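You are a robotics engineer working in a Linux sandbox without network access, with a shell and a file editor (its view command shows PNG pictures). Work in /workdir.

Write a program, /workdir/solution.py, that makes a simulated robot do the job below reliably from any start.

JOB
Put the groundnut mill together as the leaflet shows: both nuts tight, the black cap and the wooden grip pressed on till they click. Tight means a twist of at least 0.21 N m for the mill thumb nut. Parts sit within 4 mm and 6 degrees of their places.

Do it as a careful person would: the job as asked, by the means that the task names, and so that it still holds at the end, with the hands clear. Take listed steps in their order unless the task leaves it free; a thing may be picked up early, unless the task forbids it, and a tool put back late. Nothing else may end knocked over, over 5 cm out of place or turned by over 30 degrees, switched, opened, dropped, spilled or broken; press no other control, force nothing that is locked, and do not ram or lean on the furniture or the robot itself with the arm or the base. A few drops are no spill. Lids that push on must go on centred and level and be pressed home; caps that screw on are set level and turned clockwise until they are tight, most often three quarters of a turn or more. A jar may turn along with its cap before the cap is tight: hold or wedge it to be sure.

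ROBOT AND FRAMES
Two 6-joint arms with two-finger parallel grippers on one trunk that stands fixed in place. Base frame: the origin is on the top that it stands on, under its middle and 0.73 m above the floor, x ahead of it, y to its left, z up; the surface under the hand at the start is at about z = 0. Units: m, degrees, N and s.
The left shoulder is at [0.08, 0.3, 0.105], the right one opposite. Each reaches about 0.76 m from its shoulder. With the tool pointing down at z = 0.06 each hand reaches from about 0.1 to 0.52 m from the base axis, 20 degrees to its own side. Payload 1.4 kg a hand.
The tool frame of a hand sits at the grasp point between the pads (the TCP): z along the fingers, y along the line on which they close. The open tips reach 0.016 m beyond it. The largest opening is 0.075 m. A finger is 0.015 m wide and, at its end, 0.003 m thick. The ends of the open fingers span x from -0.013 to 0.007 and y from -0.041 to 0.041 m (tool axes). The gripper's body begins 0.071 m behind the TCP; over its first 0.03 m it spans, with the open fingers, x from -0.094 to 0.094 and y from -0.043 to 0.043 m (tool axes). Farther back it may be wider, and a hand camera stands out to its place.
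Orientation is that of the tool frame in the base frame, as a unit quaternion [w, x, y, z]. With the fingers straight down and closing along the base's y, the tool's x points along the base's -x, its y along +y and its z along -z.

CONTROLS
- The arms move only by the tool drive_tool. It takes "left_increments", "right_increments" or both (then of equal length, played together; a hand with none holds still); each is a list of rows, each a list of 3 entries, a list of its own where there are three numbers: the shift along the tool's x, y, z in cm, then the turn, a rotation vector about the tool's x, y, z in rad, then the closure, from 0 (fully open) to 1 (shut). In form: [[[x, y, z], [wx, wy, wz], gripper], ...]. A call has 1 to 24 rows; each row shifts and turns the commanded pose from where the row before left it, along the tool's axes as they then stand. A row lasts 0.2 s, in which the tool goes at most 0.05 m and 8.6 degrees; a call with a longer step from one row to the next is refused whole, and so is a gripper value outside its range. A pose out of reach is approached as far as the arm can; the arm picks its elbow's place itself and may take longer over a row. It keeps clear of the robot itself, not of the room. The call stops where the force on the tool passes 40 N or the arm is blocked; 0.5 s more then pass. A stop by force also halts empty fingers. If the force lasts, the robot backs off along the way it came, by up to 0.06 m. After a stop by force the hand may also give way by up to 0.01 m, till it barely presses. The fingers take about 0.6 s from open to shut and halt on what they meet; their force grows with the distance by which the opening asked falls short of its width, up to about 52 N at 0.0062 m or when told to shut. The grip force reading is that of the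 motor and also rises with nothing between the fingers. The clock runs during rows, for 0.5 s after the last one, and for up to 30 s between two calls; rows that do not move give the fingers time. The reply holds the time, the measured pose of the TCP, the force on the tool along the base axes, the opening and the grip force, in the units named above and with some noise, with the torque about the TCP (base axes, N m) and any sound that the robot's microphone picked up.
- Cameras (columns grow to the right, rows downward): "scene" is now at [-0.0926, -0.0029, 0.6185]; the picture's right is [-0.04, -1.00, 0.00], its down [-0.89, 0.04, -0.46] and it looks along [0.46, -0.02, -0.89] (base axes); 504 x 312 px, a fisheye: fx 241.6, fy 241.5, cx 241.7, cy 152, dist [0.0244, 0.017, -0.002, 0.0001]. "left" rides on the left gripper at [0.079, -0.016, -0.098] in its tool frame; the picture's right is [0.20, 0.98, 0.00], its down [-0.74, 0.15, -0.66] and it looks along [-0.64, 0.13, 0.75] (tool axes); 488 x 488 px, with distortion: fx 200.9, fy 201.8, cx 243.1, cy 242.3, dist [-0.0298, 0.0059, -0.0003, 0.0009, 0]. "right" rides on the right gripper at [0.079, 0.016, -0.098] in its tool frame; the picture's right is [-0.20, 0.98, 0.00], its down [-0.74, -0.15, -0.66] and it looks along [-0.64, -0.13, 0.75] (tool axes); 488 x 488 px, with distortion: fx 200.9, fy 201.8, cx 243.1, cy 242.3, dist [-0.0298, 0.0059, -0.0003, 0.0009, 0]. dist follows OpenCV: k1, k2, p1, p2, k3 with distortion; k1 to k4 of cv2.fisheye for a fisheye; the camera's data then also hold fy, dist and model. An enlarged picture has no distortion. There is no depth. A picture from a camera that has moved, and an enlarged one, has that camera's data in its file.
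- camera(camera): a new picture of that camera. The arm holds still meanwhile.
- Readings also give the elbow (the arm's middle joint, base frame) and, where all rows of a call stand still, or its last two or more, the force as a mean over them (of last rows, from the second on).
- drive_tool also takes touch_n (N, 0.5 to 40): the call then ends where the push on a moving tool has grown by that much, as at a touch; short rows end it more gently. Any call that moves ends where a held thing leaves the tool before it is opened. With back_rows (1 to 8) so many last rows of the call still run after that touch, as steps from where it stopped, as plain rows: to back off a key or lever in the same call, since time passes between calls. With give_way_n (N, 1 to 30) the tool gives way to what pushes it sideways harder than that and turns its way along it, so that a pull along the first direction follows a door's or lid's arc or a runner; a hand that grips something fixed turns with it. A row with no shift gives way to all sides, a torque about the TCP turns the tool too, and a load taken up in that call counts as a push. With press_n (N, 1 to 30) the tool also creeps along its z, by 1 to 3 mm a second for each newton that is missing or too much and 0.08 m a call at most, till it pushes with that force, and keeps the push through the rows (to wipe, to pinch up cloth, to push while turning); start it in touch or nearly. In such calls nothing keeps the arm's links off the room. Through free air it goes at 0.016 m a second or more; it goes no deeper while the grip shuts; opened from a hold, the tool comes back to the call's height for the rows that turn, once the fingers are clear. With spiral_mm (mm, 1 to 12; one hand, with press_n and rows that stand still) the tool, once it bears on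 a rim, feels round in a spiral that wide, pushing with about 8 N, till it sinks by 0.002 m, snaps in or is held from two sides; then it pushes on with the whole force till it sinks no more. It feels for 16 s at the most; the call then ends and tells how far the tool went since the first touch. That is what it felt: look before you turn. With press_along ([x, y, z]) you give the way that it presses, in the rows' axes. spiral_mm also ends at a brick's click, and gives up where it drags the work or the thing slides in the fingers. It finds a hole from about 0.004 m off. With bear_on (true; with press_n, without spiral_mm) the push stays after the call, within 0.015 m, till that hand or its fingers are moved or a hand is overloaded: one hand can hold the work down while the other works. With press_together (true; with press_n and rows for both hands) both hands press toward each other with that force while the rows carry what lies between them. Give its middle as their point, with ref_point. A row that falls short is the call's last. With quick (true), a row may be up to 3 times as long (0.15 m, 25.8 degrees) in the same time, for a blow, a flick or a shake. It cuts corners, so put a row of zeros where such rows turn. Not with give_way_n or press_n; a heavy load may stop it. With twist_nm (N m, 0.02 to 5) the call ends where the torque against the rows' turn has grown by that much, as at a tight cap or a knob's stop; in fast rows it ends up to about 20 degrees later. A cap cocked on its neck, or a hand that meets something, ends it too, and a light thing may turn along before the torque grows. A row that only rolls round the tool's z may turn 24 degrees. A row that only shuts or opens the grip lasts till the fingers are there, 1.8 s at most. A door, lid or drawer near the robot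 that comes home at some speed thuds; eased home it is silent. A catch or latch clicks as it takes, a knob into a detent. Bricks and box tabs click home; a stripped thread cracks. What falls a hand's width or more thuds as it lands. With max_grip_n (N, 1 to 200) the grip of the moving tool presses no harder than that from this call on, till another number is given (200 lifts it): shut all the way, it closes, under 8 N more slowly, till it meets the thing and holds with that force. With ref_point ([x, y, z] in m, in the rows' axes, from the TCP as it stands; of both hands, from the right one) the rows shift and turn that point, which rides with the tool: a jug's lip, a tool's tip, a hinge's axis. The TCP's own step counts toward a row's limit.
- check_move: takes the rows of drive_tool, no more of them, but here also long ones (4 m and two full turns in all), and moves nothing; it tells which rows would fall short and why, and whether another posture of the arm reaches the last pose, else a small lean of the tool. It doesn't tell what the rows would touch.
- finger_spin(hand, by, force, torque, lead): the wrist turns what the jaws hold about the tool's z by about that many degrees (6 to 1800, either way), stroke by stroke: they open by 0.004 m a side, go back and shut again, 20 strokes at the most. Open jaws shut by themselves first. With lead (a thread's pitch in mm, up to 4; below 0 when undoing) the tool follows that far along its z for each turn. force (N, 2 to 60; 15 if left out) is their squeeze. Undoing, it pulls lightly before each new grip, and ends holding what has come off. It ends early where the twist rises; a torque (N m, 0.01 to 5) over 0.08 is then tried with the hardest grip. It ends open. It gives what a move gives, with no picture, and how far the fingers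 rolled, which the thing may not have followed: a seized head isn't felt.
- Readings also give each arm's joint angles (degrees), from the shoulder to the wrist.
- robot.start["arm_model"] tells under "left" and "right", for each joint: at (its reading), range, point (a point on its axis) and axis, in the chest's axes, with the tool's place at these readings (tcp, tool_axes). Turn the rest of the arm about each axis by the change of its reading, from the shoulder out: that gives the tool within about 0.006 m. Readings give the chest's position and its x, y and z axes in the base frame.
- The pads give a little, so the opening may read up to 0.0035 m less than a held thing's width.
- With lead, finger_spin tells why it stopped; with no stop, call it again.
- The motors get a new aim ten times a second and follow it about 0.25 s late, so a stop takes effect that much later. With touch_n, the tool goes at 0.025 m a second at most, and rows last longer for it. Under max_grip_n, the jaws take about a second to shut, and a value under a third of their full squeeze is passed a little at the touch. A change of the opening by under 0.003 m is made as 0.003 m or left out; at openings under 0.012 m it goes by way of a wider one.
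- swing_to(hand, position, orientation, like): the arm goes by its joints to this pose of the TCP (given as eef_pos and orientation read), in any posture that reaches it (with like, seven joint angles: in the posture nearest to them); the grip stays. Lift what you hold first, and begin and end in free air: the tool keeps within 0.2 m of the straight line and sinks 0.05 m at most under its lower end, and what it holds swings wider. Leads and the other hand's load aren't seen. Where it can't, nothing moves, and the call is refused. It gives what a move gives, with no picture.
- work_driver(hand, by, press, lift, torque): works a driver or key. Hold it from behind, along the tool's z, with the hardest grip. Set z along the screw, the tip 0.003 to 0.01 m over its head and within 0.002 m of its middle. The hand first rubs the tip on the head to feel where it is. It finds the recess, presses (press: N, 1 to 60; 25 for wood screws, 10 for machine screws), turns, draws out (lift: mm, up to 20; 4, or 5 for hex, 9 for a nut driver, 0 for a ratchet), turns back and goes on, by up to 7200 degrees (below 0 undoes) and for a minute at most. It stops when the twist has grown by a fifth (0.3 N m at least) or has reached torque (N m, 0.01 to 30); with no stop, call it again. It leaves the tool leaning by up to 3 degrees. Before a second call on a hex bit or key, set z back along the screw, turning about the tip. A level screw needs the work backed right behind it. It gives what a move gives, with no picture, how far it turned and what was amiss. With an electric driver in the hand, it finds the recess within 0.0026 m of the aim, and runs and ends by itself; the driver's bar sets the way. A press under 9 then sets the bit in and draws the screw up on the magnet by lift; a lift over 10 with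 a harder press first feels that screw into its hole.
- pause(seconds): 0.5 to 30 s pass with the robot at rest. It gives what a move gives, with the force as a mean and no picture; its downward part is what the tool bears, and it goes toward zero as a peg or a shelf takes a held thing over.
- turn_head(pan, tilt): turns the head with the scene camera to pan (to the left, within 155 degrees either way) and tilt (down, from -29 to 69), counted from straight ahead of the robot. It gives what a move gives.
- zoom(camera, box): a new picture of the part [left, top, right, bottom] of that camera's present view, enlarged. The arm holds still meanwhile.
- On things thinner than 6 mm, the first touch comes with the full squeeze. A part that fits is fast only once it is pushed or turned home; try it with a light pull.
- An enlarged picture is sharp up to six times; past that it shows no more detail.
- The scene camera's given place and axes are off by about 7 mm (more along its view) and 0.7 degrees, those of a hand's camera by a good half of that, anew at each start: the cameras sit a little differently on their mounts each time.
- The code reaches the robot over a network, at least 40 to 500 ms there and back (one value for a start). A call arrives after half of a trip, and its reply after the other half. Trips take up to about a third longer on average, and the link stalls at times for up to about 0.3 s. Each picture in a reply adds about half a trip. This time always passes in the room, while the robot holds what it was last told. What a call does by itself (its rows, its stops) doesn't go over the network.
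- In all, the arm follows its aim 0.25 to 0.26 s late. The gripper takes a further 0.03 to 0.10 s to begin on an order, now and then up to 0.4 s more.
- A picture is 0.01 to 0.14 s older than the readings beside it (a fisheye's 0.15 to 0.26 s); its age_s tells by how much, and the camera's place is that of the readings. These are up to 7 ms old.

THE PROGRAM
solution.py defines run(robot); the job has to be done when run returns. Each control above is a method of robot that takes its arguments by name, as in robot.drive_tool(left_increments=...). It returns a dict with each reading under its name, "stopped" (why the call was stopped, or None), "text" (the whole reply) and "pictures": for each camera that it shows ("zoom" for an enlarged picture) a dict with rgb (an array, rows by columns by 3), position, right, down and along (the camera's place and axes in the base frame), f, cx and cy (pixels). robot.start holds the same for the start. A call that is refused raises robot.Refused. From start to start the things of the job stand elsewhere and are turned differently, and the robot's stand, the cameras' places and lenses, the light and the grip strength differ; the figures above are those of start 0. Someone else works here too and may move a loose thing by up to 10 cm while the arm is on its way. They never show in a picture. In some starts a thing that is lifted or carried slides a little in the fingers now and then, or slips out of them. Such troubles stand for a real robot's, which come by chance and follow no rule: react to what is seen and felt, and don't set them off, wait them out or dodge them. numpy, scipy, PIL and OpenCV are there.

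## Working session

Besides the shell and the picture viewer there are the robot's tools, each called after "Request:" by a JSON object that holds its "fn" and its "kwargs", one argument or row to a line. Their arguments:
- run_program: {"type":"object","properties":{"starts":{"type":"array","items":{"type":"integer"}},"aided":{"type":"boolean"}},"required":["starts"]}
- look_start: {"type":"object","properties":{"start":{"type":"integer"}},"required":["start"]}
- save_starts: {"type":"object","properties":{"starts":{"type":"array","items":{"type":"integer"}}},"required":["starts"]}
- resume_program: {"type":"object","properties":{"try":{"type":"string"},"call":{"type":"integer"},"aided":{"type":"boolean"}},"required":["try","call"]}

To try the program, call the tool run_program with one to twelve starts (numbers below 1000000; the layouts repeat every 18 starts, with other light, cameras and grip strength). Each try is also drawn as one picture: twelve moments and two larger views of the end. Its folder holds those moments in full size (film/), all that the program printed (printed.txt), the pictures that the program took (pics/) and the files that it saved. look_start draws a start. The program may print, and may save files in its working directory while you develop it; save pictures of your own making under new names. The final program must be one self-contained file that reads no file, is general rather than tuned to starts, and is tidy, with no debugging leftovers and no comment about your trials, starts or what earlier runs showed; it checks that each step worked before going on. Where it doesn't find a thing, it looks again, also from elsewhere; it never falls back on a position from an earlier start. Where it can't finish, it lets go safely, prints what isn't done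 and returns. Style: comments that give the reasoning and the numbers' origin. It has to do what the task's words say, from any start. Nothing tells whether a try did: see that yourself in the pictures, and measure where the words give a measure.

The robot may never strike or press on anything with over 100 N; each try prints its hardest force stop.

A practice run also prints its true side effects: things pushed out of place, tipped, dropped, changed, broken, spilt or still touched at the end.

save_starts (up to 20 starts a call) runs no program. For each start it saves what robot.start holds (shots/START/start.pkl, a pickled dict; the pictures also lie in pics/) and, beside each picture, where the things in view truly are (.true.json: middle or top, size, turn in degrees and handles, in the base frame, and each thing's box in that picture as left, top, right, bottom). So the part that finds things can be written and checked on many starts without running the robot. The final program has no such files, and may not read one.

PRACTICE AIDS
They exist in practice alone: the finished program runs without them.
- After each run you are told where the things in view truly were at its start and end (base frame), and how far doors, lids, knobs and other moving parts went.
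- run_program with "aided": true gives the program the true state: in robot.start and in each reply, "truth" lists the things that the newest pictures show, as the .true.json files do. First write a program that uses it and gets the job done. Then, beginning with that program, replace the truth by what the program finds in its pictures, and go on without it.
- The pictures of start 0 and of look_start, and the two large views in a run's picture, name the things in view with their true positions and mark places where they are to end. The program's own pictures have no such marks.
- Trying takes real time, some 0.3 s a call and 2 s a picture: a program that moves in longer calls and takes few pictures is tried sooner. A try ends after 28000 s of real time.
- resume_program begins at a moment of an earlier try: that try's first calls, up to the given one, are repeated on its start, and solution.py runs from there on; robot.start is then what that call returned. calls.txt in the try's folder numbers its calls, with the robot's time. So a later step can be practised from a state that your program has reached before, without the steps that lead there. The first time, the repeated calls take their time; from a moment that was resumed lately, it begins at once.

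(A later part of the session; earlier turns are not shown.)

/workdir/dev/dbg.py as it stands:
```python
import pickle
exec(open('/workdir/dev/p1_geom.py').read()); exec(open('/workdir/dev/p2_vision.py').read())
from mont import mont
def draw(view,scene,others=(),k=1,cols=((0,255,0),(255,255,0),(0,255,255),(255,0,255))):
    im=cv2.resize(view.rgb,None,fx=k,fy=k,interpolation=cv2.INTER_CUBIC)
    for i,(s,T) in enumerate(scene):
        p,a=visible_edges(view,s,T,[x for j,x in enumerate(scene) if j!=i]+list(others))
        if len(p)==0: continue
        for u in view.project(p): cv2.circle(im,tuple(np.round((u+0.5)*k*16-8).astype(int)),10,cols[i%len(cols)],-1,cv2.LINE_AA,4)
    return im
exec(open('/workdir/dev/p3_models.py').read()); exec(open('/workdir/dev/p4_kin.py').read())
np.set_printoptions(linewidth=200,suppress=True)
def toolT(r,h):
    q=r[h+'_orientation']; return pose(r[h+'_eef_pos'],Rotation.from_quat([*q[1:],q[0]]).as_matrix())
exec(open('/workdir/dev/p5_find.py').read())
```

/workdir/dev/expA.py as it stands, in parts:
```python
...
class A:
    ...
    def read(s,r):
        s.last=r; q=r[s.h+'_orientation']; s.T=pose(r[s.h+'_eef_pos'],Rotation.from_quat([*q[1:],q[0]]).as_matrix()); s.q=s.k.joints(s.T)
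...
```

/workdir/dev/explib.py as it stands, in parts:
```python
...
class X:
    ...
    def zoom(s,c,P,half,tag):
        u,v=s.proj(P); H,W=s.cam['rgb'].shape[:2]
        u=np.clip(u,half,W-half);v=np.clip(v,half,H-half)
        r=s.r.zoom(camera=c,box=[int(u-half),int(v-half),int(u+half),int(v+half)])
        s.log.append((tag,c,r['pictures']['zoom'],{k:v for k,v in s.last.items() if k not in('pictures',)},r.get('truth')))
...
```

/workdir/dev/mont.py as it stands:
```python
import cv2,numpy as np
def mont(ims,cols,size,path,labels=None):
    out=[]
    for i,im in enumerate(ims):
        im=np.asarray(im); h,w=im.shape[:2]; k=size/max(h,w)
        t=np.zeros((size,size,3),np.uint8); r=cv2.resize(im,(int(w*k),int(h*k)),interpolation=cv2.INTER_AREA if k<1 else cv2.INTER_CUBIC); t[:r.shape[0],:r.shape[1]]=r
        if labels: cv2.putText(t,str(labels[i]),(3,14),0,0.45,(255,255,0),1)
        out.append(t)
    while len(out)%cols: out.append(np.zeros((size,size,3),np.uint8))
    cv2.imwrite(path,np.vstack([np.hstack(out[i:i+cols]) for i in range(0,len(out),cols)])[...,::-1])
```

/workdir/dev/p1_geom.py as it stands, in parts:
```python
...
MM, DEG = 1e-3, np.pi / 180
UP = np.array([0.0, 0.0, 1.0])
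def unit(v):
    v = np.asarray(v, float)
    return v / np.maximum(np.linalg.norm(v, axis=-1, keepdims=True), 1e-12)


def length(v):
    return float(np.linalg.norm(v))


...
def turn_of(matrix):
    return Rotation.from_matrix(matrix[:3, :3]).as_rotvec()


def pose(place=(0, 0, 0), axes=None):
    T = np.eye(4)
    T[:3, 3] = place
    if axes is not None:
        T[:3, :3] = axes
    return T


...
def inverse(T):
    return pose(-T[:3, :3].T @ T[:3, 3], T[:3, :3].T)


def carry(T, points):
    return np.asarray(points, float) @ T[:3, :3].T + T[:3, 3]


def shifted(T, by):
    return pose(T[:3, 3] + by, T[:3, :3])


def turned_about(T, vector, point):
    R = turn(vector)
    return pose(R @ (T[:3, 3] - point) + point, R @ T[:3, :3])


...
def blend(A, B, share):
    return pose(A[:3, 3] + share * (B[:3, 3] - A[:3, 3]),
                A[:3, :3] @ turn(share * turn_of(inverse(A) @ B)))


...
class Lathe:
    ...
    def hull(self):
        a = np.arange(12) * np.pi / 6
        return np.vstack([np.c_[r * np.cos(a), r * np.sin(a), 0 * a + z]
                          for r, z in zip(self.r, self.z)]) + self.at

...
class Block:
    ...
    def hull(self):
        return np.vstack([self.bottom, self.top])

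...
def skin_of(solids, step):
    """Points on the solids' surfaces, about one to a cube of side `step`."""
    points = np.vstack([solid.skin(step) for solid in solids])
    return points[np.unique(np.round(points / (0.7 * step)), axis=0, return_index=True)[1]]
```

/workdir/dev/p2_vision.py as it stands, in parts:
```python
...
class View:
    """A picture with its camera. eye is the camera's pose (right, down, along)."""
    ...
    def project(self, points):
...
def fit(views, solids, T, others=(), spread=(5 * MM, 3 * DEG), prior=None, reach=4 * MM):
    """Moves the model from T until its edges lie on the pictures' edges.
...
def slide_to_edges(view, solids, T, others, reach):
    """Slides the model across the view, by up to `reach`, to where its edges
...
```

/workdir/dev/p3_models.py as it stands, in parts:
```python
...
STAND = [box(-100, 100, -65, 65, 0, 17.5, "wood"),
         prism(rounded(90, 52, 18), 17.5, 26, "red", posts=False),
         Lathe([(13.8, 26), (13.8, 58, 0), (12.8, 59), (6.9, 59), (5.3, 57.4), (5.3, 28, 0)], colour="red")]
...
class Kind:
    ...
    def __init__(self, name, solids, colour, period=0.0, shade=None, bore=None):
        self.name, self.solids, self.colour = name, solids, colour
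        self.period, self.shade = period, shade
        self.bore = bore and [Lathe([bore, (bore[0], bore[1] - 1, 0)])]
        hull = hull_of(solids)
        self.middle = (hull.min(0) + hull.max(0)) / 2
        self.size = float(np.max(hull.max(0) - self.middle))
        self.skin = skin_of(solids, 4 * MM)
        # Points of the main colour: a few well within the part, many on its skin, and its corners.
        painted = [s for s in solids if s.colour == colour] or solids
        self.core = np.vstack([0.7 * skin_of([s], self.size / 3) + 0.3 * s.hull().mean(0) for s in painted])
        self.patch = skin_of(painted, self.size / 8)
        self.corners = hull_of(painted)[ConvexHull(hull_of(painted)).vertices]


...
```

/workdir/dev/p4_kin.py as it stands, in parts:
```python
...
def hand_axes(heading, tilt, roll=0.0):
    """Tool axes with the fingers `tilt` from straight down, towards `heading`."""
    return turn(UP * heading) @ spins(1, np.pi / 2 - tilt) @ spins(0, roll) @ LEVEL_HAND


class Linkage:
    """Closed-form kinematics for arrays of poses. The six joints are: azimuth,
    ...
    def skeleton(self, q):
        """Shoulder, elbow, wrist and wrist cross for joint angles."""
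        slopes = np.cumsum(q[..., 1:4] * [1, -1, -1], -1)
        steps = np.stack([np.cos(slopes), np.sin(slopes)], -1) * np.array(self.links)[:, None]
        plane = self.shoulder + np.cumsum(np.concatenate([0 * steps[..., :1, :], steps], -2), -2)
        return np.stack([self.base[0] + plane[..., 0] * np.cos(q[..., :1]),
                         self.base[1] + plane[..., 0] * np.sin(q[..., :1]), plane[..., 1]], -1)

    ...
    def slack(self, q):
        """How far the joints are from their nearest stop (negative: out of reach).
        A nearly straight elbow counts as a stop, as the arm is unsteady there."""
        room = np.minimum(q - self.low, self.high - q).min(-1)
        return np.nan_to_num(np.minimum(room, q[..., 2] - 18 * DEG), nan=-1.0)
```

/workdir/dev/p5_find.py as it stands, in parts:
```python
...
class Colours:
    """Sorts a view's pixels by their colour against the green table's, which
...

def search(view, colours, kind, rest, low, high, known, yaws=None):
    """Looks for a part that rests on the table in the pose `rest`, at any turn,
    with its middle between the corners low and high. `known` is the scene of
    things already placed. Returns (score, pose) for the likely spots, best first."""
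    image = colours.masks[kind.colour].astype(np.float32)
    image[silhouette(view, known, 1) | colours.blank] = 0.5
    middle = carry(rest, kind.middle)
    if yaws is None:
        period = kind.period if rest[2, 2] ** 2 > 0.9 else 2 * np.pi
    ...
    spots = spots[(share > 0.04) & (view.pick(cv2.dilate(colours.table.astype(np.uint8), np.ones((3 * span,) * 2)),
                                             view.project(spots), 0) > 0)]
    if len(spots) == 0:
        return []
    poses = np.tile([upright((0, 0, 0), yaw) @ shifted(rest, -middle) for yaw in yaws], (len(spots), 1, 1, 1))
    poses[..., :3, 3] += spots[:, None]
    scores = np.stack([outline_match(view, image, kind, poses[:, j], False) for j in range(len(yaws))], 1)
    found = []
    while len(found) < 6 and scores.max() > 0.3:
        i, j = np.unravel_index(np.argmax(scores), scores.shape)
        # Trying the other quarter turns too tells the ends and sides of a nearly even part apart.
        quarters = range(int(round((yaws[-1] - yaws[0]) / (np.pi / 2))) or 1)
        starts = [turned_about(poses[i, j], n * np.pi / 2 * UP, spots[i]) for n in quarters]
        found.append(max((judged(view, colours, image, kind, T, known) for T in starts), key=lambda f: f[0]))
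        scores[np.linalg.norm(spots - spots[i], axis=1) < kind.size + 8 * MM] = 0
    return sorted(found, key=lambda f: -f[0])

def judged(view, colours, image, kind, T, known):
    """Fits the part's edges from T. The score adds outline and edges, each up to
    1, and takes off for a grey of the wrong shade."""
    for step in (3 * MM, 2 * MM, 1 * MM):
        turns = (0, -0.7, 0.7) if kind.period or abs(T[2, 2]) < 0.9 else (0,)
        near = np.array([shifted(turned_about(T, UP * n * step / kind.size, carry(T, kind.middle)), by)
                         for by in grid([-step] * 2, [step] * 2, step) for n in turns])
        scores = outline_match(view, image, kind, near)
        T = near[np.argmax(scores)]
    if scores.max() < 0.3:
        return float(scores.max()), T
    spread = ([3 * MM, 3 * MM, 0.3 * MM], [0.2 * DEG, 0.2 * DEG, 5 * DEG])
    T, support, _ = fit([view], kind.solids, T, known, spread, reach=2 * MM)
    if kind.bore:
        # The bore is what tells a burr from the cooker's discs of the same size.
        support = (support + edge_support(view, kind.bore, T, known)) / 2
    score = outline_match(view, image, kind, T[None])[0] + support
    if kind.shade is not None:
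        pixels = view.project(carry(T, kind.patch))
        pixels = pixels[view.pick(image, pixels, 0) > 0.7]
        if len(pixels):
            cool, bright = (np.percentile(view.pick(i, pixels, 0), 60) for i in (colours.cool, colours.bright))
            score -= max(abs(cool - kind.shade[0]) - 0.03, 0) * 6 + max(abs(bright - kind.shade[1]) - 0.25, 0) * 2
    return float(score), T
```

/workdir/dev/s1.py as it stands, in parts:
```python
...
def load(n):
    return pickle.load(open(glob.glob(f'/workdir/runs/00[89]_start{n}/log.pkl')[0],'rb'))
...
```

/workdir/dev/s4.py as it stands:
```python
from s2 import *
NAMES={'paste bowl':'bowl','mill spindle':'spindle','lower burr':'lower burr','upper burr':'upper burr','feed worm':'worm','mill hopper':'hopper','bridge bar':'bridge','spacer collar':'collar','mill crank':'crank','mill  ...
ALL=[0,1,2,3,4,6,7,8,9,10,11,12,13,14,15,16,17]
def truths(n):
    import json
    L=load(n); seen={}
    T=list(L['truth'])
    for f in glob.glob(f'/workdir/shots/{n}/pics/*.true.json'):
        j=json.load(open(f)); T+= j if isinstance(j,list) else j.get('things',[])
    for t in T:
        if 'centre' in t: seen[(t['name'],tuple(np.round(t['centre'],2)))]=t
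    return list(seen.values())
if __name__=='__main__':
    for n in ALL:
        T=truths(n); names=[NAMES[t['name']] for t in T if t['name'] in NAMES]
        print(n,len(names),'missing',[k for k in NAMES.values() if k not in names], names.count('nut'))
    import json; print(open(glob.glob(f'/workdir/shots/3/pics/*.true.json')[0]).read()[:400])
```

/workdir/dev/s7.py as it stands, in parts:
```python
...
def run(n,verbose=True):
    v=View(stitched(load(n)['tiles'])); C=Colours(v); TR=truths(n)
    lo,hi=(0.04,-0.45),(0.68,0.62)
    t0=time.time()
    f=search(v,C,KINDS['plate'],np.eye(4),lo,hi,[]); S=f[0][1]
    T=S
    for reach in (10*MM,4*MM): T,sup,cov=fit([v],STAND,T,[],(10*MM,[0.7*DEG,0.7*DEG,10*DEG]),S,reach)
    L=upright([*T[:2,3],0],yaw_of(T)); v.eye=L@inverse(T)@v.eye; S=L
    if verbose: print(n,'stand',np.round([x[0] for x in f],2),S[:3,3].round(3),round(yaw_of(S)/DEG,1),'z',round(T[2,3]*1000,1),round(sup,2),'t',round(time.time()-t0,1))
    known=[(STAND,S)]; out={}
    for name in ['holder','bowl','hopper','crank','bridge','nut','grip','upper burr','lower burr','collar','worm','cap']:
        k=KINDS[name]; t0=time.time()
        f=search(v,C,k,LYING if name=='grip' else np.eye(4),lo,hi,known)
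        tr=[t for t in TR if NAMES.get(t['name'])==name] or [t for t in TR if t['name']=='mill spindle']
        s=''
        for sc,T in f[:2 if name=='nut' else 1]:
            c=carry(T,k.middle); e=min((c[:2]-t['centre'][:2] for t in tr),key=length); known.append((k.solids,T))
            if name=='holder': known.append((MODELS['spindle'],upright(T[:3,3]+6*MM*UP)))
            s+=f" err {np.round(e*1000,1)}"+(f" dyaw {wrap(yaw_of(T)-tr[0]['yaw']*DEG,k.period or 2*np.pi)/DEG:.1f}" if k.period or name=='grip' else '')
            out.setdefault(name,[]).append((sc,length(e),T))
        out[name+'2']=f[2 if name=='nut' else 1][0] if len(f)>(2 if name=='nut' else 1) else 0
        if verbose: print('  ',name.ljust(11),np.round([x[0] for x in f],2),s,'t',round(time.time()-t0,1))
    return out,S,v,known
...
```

View /tmp/a.png

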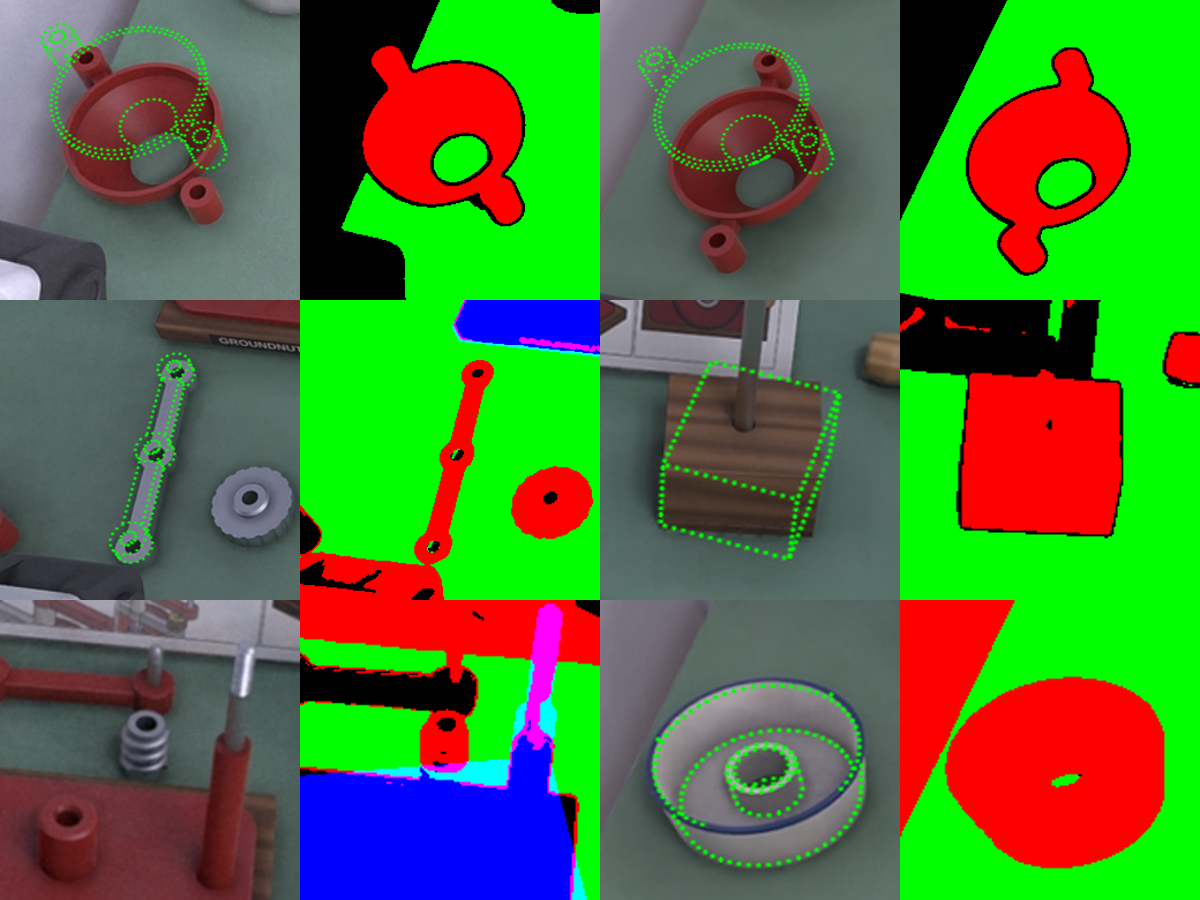

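```bash
cd /workdir/dev; python - <<'EOF'
s=open('p3_models.py').read()
s=s.replace('''        self.core = np.vstack([0.7 * skin_of([s], self.size / 3) + 0.3 * s.hull().mean(0) for s in painted])
''','''        skins = [(skin_of([s], self.size / 3), s.hull().mean(0)) for s in painted]
        self.core = np.vstack([skin + 3 * MM * unit(middle - skin) for skin, middle in skins])
''')
open('p3_models.py','w').write(s)
s=open('s7.py').read()
a=s.index("    T=S\n"); b=s.index("    L=upright")
s=s[:a]+'''    spread=(10*MM,[0.7*DEG,0.7*DEG,10*DEG])
    tries=[slide_to_edges(v,STAND,turned_about(S,UP*a*DEG,S[:3,3]),[],15*MM) for a in range(-12,13,2)]
    T,sup,cov=max((fit([v],STAND,T,[],spread,S,4*MM) for T,_ in sorted(tries,key=lambda t:-t[1])[:3]),key=lambda f:f[1])
    if sup<0.62: print(n,'stand support',sup)
'''+s[b:]
open('s7.py','w').write(s)
EOF
export OMP_NUM_THREADS=1; time python s7.py
```

```text
holder      1.5/0.5 1.6/0.6 1.5/0.5 1.4/0.7 1.6/0.5 1.4/0.7 1.5/0.6 1.5/0.9 1.5/0.5 1.5/0.7 1.6/0.6 1.4/0.7 1.5/1.0 1.6/0.9 1.6/0.6 1.5/0.8 1.5/0.6
bowl        1.2/0.4 1.4/0.4 1.3/0.6 1.2/0.6 1.4/0.5 1.2/0.5 1.3/0.6 1.3/0.5 1.3/0.4 1.2/0.5 1.4/0.5 1.3/0.5 1.4/0.5 1.2/0.6 1.4/0.6 1.3/0.6 1.4/0.4
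hopper      1.5/0.0 1.6/0.0 1.5/0.0 1.3/0.0 1.5/0.0 1.5/0.0 1.5/0.0 1.5/0.0 1.4/0.0 1.5/0.0 1.5/0.0 1.4/0.0 1.5/0.0 1.5/0.0 1.4/0.0 1.4/0.0 1.5/0.0
crank       1.4/0.6 1.5/0.7 1.5/0.7 1.4/0.7 1.5/0.6 1.3/0.7 1.5/0.6 1.5/0.7 1.4/0.6 1.3/0.7 1.3/0.5 1.4/0.6 1.5/0.6 1.5/0.6 1.6/0.6 1.5/0.6 1.5/0.7
bridge      1.4/0.7 1.4/0.6 1.4/0.7 1.2/0.8 1.4/0.6 1.7/0.7 1.7/0.5 1.4/0.6 1.4/0.7 0.9/0.5 1.4/0.7 1.4/0.8 1.3/0.7 1.3/0.7 1.4/0.8 1.3/0.6 1.4/0.4
nut         1.6/0.0 1.6/0.0 1.6/0.0 1.6/0.0 1.6/0.0 1.4/0.0 1.5/0.0 1.6/0.0 1.6/0.0 1.6/0.0 1.6/0.0 1.4/0.0 1.5/0.0 1.6/0.0 1.6/0.0 1.6/0.0 1.6/0.0
grip        1.3/0.0 1.6/0.0 1.6/0.0 1.4/0.0 1.2/0.0 1.6/0.0 1.5/0.0 1.3/0.0 1.5/0.0 1.4/1.0 1.7/0.0 1.7/0.0 1.5/0.0 1.3/0.9 1.5/0.0 1.5/0.9 1.6/0.0
upper burr  1.6/0.5 1.6/0.7 1.6/1.1 1.5/1.1 1.6/0.7 1.6/1.2 1.6/1.2 1.6/1.2 1.6/0.6 1.6/1.2 1.6/0.8 1.5/1.2 1.6/1.2 1.6/1.2 1.6/1.2 1.6/1.2 1.6/1.1
lower burr  1.7/1.1 1.7/1.1 1.7/1.2 1.7/1.0 1.8/1.1 1.7/1.1 1.8/1.1 1.7/1.1 1.7/1.1 1.7/1.1 1.7/1.1 1.8/1.1 1.6/1.1 1.7/1.0 1.7/1.2 1.6/1.0 1.7/1.1
collar      1.7/0.8 1.5/0.9 1.7/1.1 1.7/0.9 1.6/0.9 1.7/0.8 1.5/1.0 1.7/0.7 1.7/0.9 1.7/1.1 1.7/1.0 1.7/1.0 1.7/1.0 1.7/1.1 1.7/1.0 1.7/0.8 1.7/0.9
worm        1.6/0.0 1.5/0.5 1.6/0.7 1.7/0.6 1.7/0.5 1.6/0.7 1.5/0.8 0.7/0.7! 1.7/0.2 1.7/0.8 1.7/0.1 1.7/0.7 1.6/0.8 1.7/0.7 1.7/0.7 1.6/0.7 1.7/0.7
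cap         1.6/0.4 1.6/0.6 1.6/0.5 1.6/0.8 1.6/0.6 1.5/0.5 1.5/0.5 1.6/0.7 1.2/0.4 1.5/0.6 1.0/0.6 1.5/0.7 1.6/0.7 1.6/0.6 1.7/0.6 1.5/0.5 1.7/0.6
real	1m7.538s
user	2m2.353s
sys	0m6.621s
```

```bash
cd /workdir/dev; cat > s8.py <<'EOF'
from s7 import *
ims=[]
for n in (8,10):
    out,S,v,known=run(n,True); C=Colours(v)
    u=v.project(S[:3,3]+[-0.03,0,0.02])[0].astype(int); r=250
    ims+= [draw(v,known)[max(u[1]-r,0):u[1]+r,u[0]-r:u[0]+r]]
mont(ims,2,700,'/tmp/a.png')
EOF
python s8.py | grep -E "stand|worm|bridge"
```

```text
8 stand [1.23 0.63] [0.415 0.074 0.   ] 90.3 z 7.5 0.69 t 1.5
   bridge      [1.4  0.62 0.4  0.25 0.2  0.17]  err [8.9 2.9] dyaw 0.5 t 1.6
   worm        [0.73 0.72 0.6  0.34 0.32 0.14]  err [  -3.  -454.4] t 0.4
10 stand [1.47 0.62 0.35] [0.408 0.271 0.   ] 90.3 z -5.5 0.67 t 1.5
   bridge      [0.93 0.48 0.47 0.44 0.38 0.35]  err [6.3 4. ] dyaw -0.3 t 1.3
   worm        [ 1.71  0.77  0.68  0.58  0.12 -0.02]  err [1.4 0.4] t 0.5
```

View /tmp/a.png

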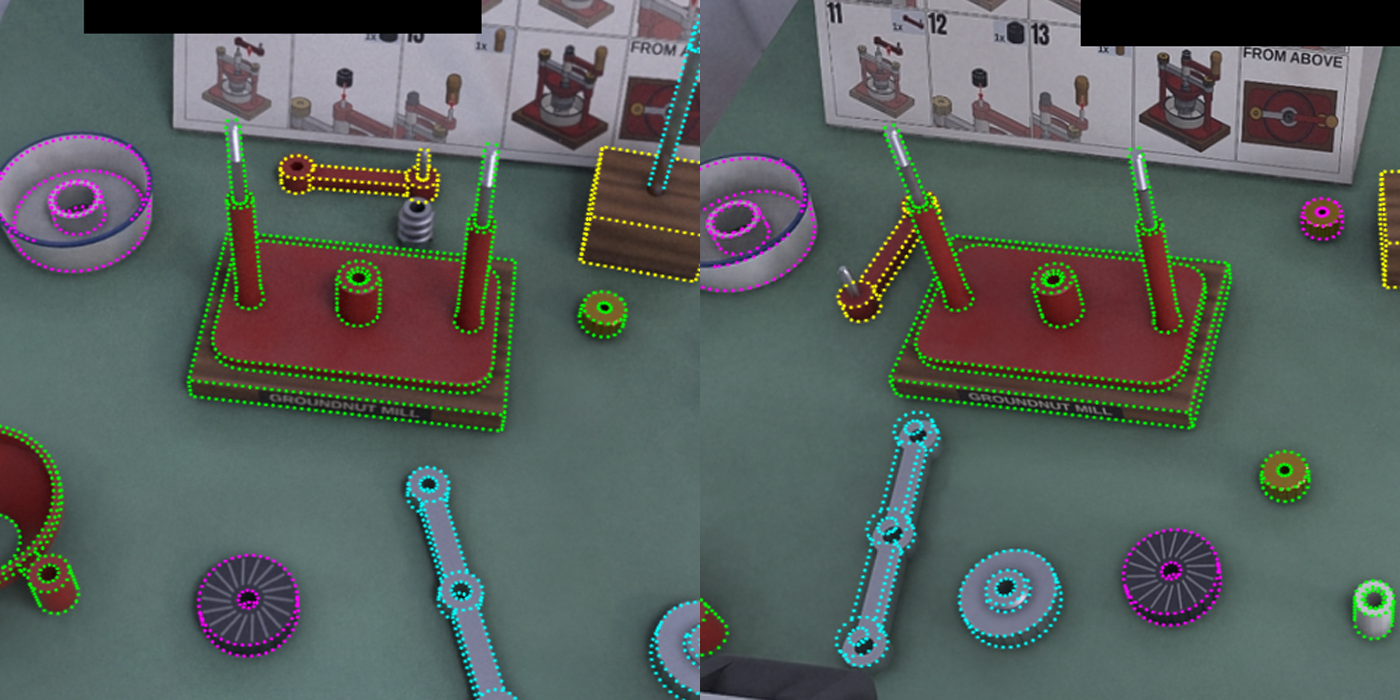

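```bash
cd /workdir/dev; python - <<'EOF'
s=open('p5_find.py').read()
s=s.replace('while len(found) < 6 and scores.max() > 0.3:','while len(found) < 14 and scores.max() > 0.25 and sum(f[0] > 1.35 for f in found) < count:')
s=s.replace('known, yaws=None):','known, yaws=None, count=1):')
s=s.replace("    T, support, _ = fit([view], kind.solids, T, known, spread, reach=2 * MM)\n","""    T, support, _ = max((fit([view], kind.solids, T, known, spread, reach=reach * MM) for reach in (1.5, 4)),
                        key=lambda f: f[1])
""")
open('p5_find.py','w').write(s)
s=open('s7.py').read()
s=s.replace("np.eye(4),lo,hi,known)","np.eye(4),lo,hi,known,count=2 if name=='nut' else 1)")
open('s7.py','w').write(s)
EOF
export OMP_NUM_THREADS=1; time python s7.py | grep -E "bridge|worm|grip|cap|burr"; python - <<'EOF'
from dbg import *
S=pickle.load(open('/workdir/shots/0/start.pkl','rb'))
k=Linkage(S['arm_model']['left'],np.array(S['chest position'])); print(np.degrees(k.low).round(),np.degrees(k.high).round(),k.links,k.shoulder,k.offset,k.base)
EOF
ls ../runs/005_start0/film ../runs/006_start0/film
```

```text
bridge      1.4/0.0 1.4/0.0 1.4/0.0 1.2/0.7 1.4/0.0 1.7/0.0 1.7/0.0 1.4/0.0 1.4/0.0 1.3/0.5 1.4/0.0 1.4/0.0 1.3/0.7 1.3/0.6 1.4/0.0 1.3/0.6 1.4/0.0
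grip        1.3/0.0 1.6/0.0 1.6/0.0 1.4/0.0 1.2/0.0 1.6/0.0 1.5/0.0 1.3/0.0 1.5/0.0 1.4/0.0 1.7/0.0 1.7/0.0 1.5/0.0 1.3/1.0 1.5/0.0 1.5/0.0 1.6/0.0
upper burr  1.6/0.0 1.6/0.0 1.6/1.1 1.5/1.1 1.6/0.0 1.6/1.2 1.6/1.2 1.6/1.2 1.6/0.0 1.6/1.2 1.6/0.0 1.5/1.2 1.6/1.2 1.6/1.2 1.6/1.2 1.6/1.2 1.6/0.0
lower burr  1.7/0.0 1.7/0.0 1.7/0.0 1.7/0.0 1.8/0.0 1.7/0.0 1.8/0.0 1.7/0.0 1.7/0.0 1.7/1.1 1.7/1.1 1.8/0.0 1.6/1.1 1.7/1.0 1.7/0.0 1.6/1.0 1.7/0.0
worm        1.6/0.0 1.5/0.0 1.6/0.0 1.7/0.0 1.7/0.0 1.6/0.0 1.5/0.0 1.3/0.7 1.7/0.0 1.7/0.0 1.7/0.0 1.7/0.0 1.6/0.0 1.7/0.0 1.7/0.0 1.6/0.0 1.7/0.0
cap         1.6/0.0 1.6/0.0 1.6/0.0 1.6/0.0 1.6/0.0 1.5/0.0 1.5/0.0 1.6/0.0 1.2/0.6 1.5/0.0 1.0/0.6 1.5/0.0 1.6/0.0 1.6/0.0 1.7/0.0 1.5/0.0 1.7/0.0
[-173.  -28.  -12.  -74.  -88. -118.] [148. 178. 161. 102.  88. 118.] (0.2640630985200318, 0.2522166727240687, 0.0740103793248724) [0.02000025 0.1049    ] [0.04402115 0.00004838 0.16626051] [0.0601 0.2999 0.064 ]
../runs/005_start0/film:
00_0s.png
01_5s.png
02_6s.png
03_11s.png
04_16s.png
05_22s.png
06_22s.png
07_27s.png
08_32s.png
09_37s.png
10_43s.png
11_46s.png

../runs/006_start0/film:
00_0s.png
01_5s.png
02_10s.png
03_17s.png
04_18s.png
05_22s.png
06_22s.png
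07_28s.png
08_33s.png
09_39s.png
10_45s.png
11_45s.png
real	1m12.830s
user	2m9.911s
sys	0m7.082s
```

```bash
cd /workdir/dev; cat > p6_arm.py <<'EOF'


# ----------------------------------------------------------------------------
# Driving an arm accurately in spite of its soft, sticky joints.
# ----------------------------------------------------------------------------
WIDEST = 0.075


class Trouble(Exception):
    """A step did not work out; the message says what was seen or felt."""


class Arm:
    """Poses given to and got from an Arm are true ones: the motors' reading,
    corrected by `bias` (tool frame) and `drift` (base frame), which pictures supply."""

    def __init__(self, robot, side):
        self.robot, self.side = robot, side
        self.linkage = Linkage(robot.start["arm_model"][side], np.array(robot.start["chest position"]))
        self.bias, self.drift = np.eye(4), np.zeros(3)
        self.read(robot.start)
        self.aim = self.q.copy()
        self.gap = WIDEST
        # A joint moves only once its aim is `play` beyond it; `lean` (-1 to 1) is
        # how much of that is taken up. The figures are refined by feel_play.
        self.play = np.array([0.2, 0.25, 0.25, 1.0, 1.2, 1.4]) * DEG
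        self.lean = np.zeros(6)

    def read(self, reply):
        w, x, y, z = reply[self.side + "_orientation"]
        self.reading = pose(reply[self.side + "_eef_pos"], Rotation.from_quat([x, y, z, w]).as_matrix())
        self.q = self.linkage.joints(self.reading)
        self.opening = reply[self.side + "_opening"]
        self.force = np.array(reply[self.side + "_wrist_force"])
        self.torque = np.array(reply[self.side + "_wrist_torque"])
        self.reply = reply

    @property
    def tool(self):
        return self.tools(self.q)

    def tools(self, q):
        T = self.linkage.tool(q) @ self.bias
        T[..., :3, 3] += self.drift
        return T

    def joints(self, T):
        T = np.array(T)
        T[..., :3, 3] -= self.drift
        return self.linkage.joints(T @ inverse(self.bias))

    def send(self, aims, gaps=None, **how):
        """Plays joint aims as rows of drive_tool. Returns why it stopped, or None."""
        gaps = [self.gap] * len(aims) if gaps is None else gaps
        rows, last = [], self.aim
        for aim, gap in zip(aims, gaps):
            whole = inverse(self.linkage.tool(last)) @ self.linkage.tool(aim)
            # A row may go 50 mm and 8.6 degrees at most.
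            count = int(max(length(whole[:3, 3]) / 0.044, length(turn_of(whole)) / (7.5 * DEG))) + 1
            between = np.linspace(last, aim, count + 1)
            for a, b in zip(between, between[1:]):
                step = inverse(self.linkage.tool(a)) @ self.linkage.tool(b)
                rows.append((b, gap, [(step[:3, 3] * 100).tolist(), turn_of(step).tolist(),
                                      float(np.clip(1 - gap / WIDEST, 0, 1))]))
            last = aim
        self.heard = ""
        for first in range(0, len(rows), 24):
            some, q, aim = rows[first:first + 24], self.q, self.aim
            self.read(self.robot.drive_tool(**{self.side + "_increments": [row for _, _, row in some]}, **how))
            self.heard += self.reply["text"]
            for now, self.gap, _ in some:
                self.lean = np.clip(self.lean + (now - self.aim) / self.play, -1, 1)
                self.aim = now
            if self.reply["stopped"] or "commanded pose is now the measured" in self.reply["text"]:
                self.aim, self.lean = self.q.copy(), np.zeros(6)
                return self.reply["stopped"] or "it fell short"
        return None

    def follow(self, path, rest=1, **how):
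        """Takes the joints along a path, aiming ahead of each by its play."""
        sag = self.aim - self.q - self.lean * self.play
        aims, lean, anchor = [], self.lean, self.q
        for q in path:
            # A joint that is within 0.04 degrees (0.2 mm) of where it should be is left alone.
            moves = np.abs(q - anchor) > 0.04 * DEG
            lean, anchor = np.where(moves, np.sign(q - anchor), lean), np.where(moves, q, anchor)
            aims.append(anchor + sag + lean * self.play)
        return self.send(aims + aims[-1:] * rest, **how)

    def line(self, goal, speed=0.06, **how):
        """Moves the tool straight to a pose, at `speed` in m/s."""
        start = self.tool
        far = max(length(goal[:3, 3] - start[:3, 3]), 0.15 * length(turn_of(inverse(start) @ goal)))
        count = int(far / (0.2 * speed)) + 1
        path = self.joints([blend(start, goal, (n + 1) / count) for n in range(count)])
        if np.min(self.linkage.slack(path)) < -8 * DEG or np.isnan(path).any():
            raise Trouble("a straight move would leave the arm's reach")
        return self.follow(path, **how)

    def settle(self, goal, within=0.6 * MM, tries=5):
        for _ in range(tries):
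            miss = inverse(goal) @ self.tool
            if length(miss[:3, 3]) < within and length(turn_of(miss)) < within / 0.06:
                break
            self.line(goal)

    def feel_play(self):
        """Each joint's play is half the change of its lag between the two directions."""
        lags = []
        for way in (1, -1, 1):
            self.send([self.aim + way * (self.play * 2 + 0.7 * DEG)] * 3)
            lags.append(self.aim - self.q)
        self.play = np.clip((lags[2] - lags[1]) / 2, 0.4 * self.play, 1.8 * self.play)
        return lags
EOF
cat > expB.py <<'EOF'
import pickle
np.set_printoptions(linewidth=200,suppress=True,precision=2)
def goq(a,T):
    q=a.joints(T); a.follow(np.linspace(a.q,q,12)[1:])
def err(a,T):
    m=inverse(T)@a.tool; return f"{(a.tool[:3,3]-T[:3,3])*1000} {turn_of(m)/DEG}"
def run(robot):
    a=Arm(robot,'left'); b=Arm(robot,'right'); log={}
    T=pose([0.3,0.13,0.26],hand_axes(-35*DEG,35*DEG))
    goq(a,pose([0.33,0.28,0.28],hand_axes(0,45*DEG))); goq(a,T); print('first',err(a,T))
    print(np.array(a.feel_play())/DEG,a.play/DEG)
    for i in range(3): a.line(T); print('settle',err(a,T))
    for d in ([0,0,-20],[0,0,-5],[1,0,0],[-1,0,0],[0,1,0],[0,-1,0],[0,0,-3],[2,-2,0],[0,0,10]):
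        T=shifted(T,np.array(d)*MM); a.line(T); s=err(a,T); a.line(T); print(d,s,'|',err(a,T))
    q=a.q; a.read(robot.pause(seconds=5)); print('creep',(a.q-q)/DEG)
    goq(b,pose([0.33,-0.28,0.28],hand_axes(0,45*DEG)))
    goq(b,pose([0.27,-0.10,0.30],hand_axes(75*DEG,50*DEG)))
    r=robot.camera(camera='right'); log['side']=(r['pictures']['right'],a.q,b.q)
    robot.turn_head(pan=20,tilt=40)
    r=robot.zoom(camera='scene',box=[100,10,400,310]); log['top']=(r['pictures']['zoom'],a.q,b.q); log['k']=a.linkage.__dict__
    pickle.dump(log,open('log.pkl','wb'))
EOF
cat p1_geom.py p2_vision.py p3_models.py p4_kin.py p5_find.py p6_arm.py expB.py > ../solution.py; echo "exec(open('/workdir/dev/p6_arm.py').read())" >> dbg.py; python -c "import dbg"
```

```text
(no output)
```

Request:
{"fn": "run_program", "kwargs": {
  "starts": [0]
}}

```text
start 0: the program ran to its end; ended at 44 s after 32 calls; force stops 0; side effects: none; picture: runs/010_start0/film.png
truly, at the start (base frame, m): paste bowl middle [0.405, 0.283, 0.017], turned -98.0 degrees; mill spindle middle [0.418, -0.19, 0.1], turned -92.0 degrees; lower burr middle [0.153, -0.037, 0.008], turned 146.0 degrees; upper burr middle [0.243, -0.178, 0.011], turned -37.0 degrees; feed worm middle [0.384, -0.265, 0.017], turned 147.0 degrees; mill hopper middle [0.219, 0.271, 0.026], turned -176.0 degrees; bridge bar middle [0.127, 0.089, 0.007], turned 143.0 degrees; spacer collar middle [0.243, -0.285, 0.015], turned 36.0 degrees; mill crank middle [0.477, 0.083, 0.021], turned 99.0 degrees; mill thumb nut middle [0.346, -0.145, 0.01], turned -18.0 degrees; mill thumb nut middle [0.45, -0.318, 0.01], turned 32.0 degrees; spindle cap middle [0.256, -0.098, 0.01], turned -14.0 degrees; crank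 grip middle [0.603, -0.266, 0.014], turned -25.0 degrees; little burner cap middle [0.425, -0.385, 0.008], turned -90.0 degrees; spindle holder middle [0.418, -0.19, 0.023], turned -92.0 degrees; burner crown middle [0.425, -0.48, 0.011], turned -90.0 degrees
truly, at the end (base frame, m): paste bowl middle [0.405, 0.283, 0.017], turned -98.0 degrees; mill spindle middle [0.418, -0.19, 0.1], turned -92.0 degrees; lower burr middle [0.153, -0.037, 0.008], turned 146.0 degrees; upper burr middle [0.243, -0.178, 0.011], turned -37.0 degrees; feed worm middle [0.384, -0.265, 0.017], turned 147.0 degrees; mill hopper middle [0.219, 0.271, 0.026], turned -176.0 degrees; bridge bar middle [0.127, 0.089, 0.007], turned 143.0 degrees; spacer collar middle [0.243, -0.285, 0.015], turned 36.0 degrees; mill crank middle [0.477, 0.083, 0.021], turned 99.0 degrees; mill thumb nut middle [0.346, -0.145, 0.01], turned -18.0 degrees; mill thumb nut middle [0.45, -0.318, 0.01], turned 32.0 degrees; spindle cap middle [0.256, -0.098, 0.01], turned -14.0 degrees; mill stand middle [0.355, 0.02, 0.089], turned -90.0 degrees; spindle holder middle [0.418, -0.19, 0.023], turned -92.0 degrees; leaflet middle [0.634, 0.094, 0.133], turned -88.0 degrees; little burner cap middle [0.425, -0.385, 0.008], turned -90.0 degrees
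first [-3.5 -2.9 -1.6] [1.66 0.4  1.84]
[[ 0.09  0.23  0.14  0.47  0.41  0.55]
 [ 0.26 -0.09 -0.02 -0.61 -0.76 -0.17]
 [ 0.03  0.1  -0.11  0.79  0.7   0.69]] [0.08 0.1  0.1  0.7  0.73 0.56]
settle [-0.1 -0.8  1.4] [ 0.48 -0.03  0.12]
settle [0.8 0.7 0.2] [-0.73 -0.07 -0.1 ]
settle [-1.1 -0.3 -1.2] [0.43 0.24 0.1 ]
[0, 0, -20] [1.4 0.6 0.3] [-0.08 -0.16 -0.31] | [-0.   0.6 -0. ] [-0.46  0.01  0.3 ]
[0, 0, -5] [-0.3 -0.9  0.2] [ 0.45 -0.29 -0.1 ] | [-0.7  1.2  0.1] [-0.38  0.48  0.09]
[1, 0, 0] [-0.1 -1.8  0.3] [ 0.59 -0.22 -0.14] | [-0.4  1.3  0. ] [-0.42  0.12  0.29]
[-1, 0, 0] [ 0.2 -1.9  0.3] [ 0.38 -0.41 -0.19] | [ 0.7  1.7 -1.6] [-0.37  0.36  0.24]
[0, 1, 0] [-0.1 -1.6  0.8] [ 0.38 -0.16 -0.07] | [0.6 1.9 0.3] [-0.29  0.06 -0.01]
[0, -1, 0] [ 0.2 -1.2  0. ] [-0.21 -0.2   0.11] | [-1.3 -0.1 -0.2] [ 0.42  0.46 -0.16]
[0, 0, -3] [ 0.8  0.6 -0.1] [-0.59 -0.22  0.12] | [-0.3 -0.3 -0.1] [ 0.59 -0.13 -0.25]
[2, -2, 0] [-0.3  0.5 -0.2] [-0.26  0.33  0.21] | [ 0.5 -0.9  1.4] [ 0.33 -0.65 -0.14]
[0, 0, 10] [ 0.2  0.6 -0.1] [-0.31  0.44 -0.05] | [-0.6 -0.1  0.5] [ 0.27 -0.12 -0.04]
creep [ 0.06  0.05  0.07 -0.16 -0.1   0.02]
```

```bash
cd /workdir/dev; cat > expC.py <<'EOF'
import pickle
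np.set_printoptions(linewidth=200,suppress=True,precision=2)
def goq(a,T):
    q=a.joints(T); a.send(np.linspace(a.aim,q,12)[1:])
def run(robot):
    a=Arm(robot,'left'); log=[]
    T=pose([0.3,0.13,0.26],hand_axes(-35*DEG,35*DEG))
    goq(a,pose([0.33,0.28,0.28],hand_axes(0,45*DEG))); goq(a,T); base=a.aim.copy()
    def rec(tag): log.append((tag,(a.aim-base)/DEG,(a.q-base)/DEG,a.force))
    rec('start')
    st=np.array([.1,.1,.1,.3,.3,.3])*DEG
    for way in (1,-1,1):
        for i in range(10): a.send([a.aim+way*st]); rec('small')
    a.read(robot.pause(seconds=3)); rec('pause')
    for way in (-1,-1,1,1,-1,1): a.send([a.aim+way*st*8]); rec('big')
    for way in (-1,-1,1,1): a.send([a.aim+way*st*(i+1) for i in range(12)]); rec('ramp')
    for way in (-1,1):
        a.send([a.aim+way*st*8]); rec('big'); c=a.aim.copy()
        a.send([c+st*k*(-1)**i for i,k in enumerate([8,7,6,5,4,3,2,1,0])]); rec('dither')
    pickle.dump(log,open('log.pkl','wb'))
EOF
cat p1_geom.py p2_vision.py p3_models.py p4_kin.py p5_find.py p6_arm.py expC.py > ../solution.py
cat > s9.py <<'EOF'
from dbg import *
L=pickle.load(open('/workdir/runs/010_start0/log.pkl','rb'))
k=Linkage.__new__(Linkage); k.__dict__=L['k']
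def hand_balls(opening):
    balls=[]
    for z,xs,r,out in ((13,(0,5),2.5,1.5),(6,(-5,0,5),3,2),(-3,(-12,-4,4),4.5,3.5),(-14,(-21,-9,3),6.5,5),(-28,(-30,-14,2),9,7),(-45,(-42,-22,-2),11,9),(-60,(-50,-26,-2),13,9)):
        balls+=[(x,s*(opening/MM/2+out),z,r) for x in xs for s in (-1,1)]
    balls+=[(x,y,-89,20) for x in (-76,-42,-8) for y in (-25,0,25)]
    balls+=[(-44,0,-125,36),(-44,0,-160,36),(30,0,-100,14),(55,0,-100,14),(88,-16,-105,25)]
    return np.array(balls)*MM
ims=[]
for key in ('side','top'):
    p,qa,qb=L[key]; v=View(p); T=k.tool(qa); K=2 if key=='side' else 2
    im=cv2.resize(v.rgb,None,fx=K,fy=K,interpolation=cv2.INTER_CUBIC); im=(255*(im/255.)**0.6).astype(np.uint8)
    B=hand_balls(0.075); P=carry(T,B[:,:3]); sk=k.skeleton(qa)
    P=np.vstack([P,*[np.linspace(a,b,4) for a,b in zip(sk,sk[1:])]]); R=np.r_[B[:,3],[0.045]*12]
    for u,p,r in zip(v.project(P),P,R): cv2.circle(im,tuple((u*K).astype(int)),int(K*r*v.focal[0]/length(p-v.eye[:3,3])),(0,255,0),1)
    ims.append(im)
mont(ims,2,900,'/tmp/a.png')
EOF
python s9.py
```

```text
(no output)
```

Request:
{"fn": "run_program", "kwargs": {
  "starts": [0]
}}

```text
start 0: the program ran to its end; ended at 56 s after 47 calls; force stops 0; side effects: none; picture: runs/011_start0/film.png
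truly, at the start (base frame, m): paste bowl middle [0.405, 0.283, 0.017], turned -98.0 degrees; mill spindle middle [0.418, -0.19, 0.1], turned -92.0 degrees; lower burr middle [0.153, -0.037, 0.008], turned 146.0 degrees; upper burr middle [0.243, -0.178, 0.011], turned -37.0 degrees; feed worm middle [0.384, -0.265, 0.017], turned 147.0 degrees; mill hopper middle [0.219, 0.271, 0.026], turned -176.0 degrees; bridge bar middle [0.127, 0.089, 0.007], turned 143.0 degrees; spacer collar middle [0.243, -0.285, 0.015], turned 36.0 degrees; mill crank middle [0.477, 0.083, 0.021], turned 99.0 degrees; mill thumb nut middle [0.346, -0.145, 0.01], turned -18.0 degrees; mill thumb nut middle [0.45, -0.318, 0.01], turned 32.0 degrees; spindle cap middle [0.256, -0.098, 0.01], turned -14.0 degrees; crank grip middle [0.603, -0.266, 0.014], turned -25.0 degrees; little burner cap middle [0.425, -0.385, 0.008], turned -90.0 degrees; spindle holder middle [0.418, -0.19, 0.023], turned -92.0 degrees; burner crown middle [0.425, -0.48, 0.011], turned -90.0 degrees
truly, at the end (base frame, m): paste bowl middle [0.405, 0.283, 0.017], turned -98.0 degrees; mill spindle middle [0.418, -0.19, 0.1], turned -92.0 degrees; lower burr middle [0.153, -0.037, 0.008], turned 146.0 degrees; upper burr middle [0.243, -0.178, 0.011], turned -37.0 degrees; feed worm middle [0.384, -0.265, 0.017], turned 147.0 degrees; mill hopper middle [0.219, 0.271, 0.026], turned -176.0 degrees; bridge bar middle [0.127, 0.089, 0.007], turned 143.0 degrees; spacer collar middle [0.243, -0.285, 0.015], turned 36.0 degrees; mill crank middle [0.477, 0.083, 0.021], turned 99.0 degrees; mill thumb nut middle [0.346, -0.145, 0.01], turned -18.0 degrees; mill thumb nut middle [0.45, -0.318, 0.01], turned 32.0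 degrees; spindle cap middle [0.256, -0.098, 0.01], turned -14.0 degrees; crank grip middle [0.603, -0.266, 0.014], turned -25.0 degrees; little burner cap middle [0.425, -0.385, 0.008], turned -90.0 degrees; spindle holder middle [0.418, -0.19, 0.023], turned -92.0 degrees; burner crown middle [0.425, -0.48, 0.011], turned -90.0 degrees
```

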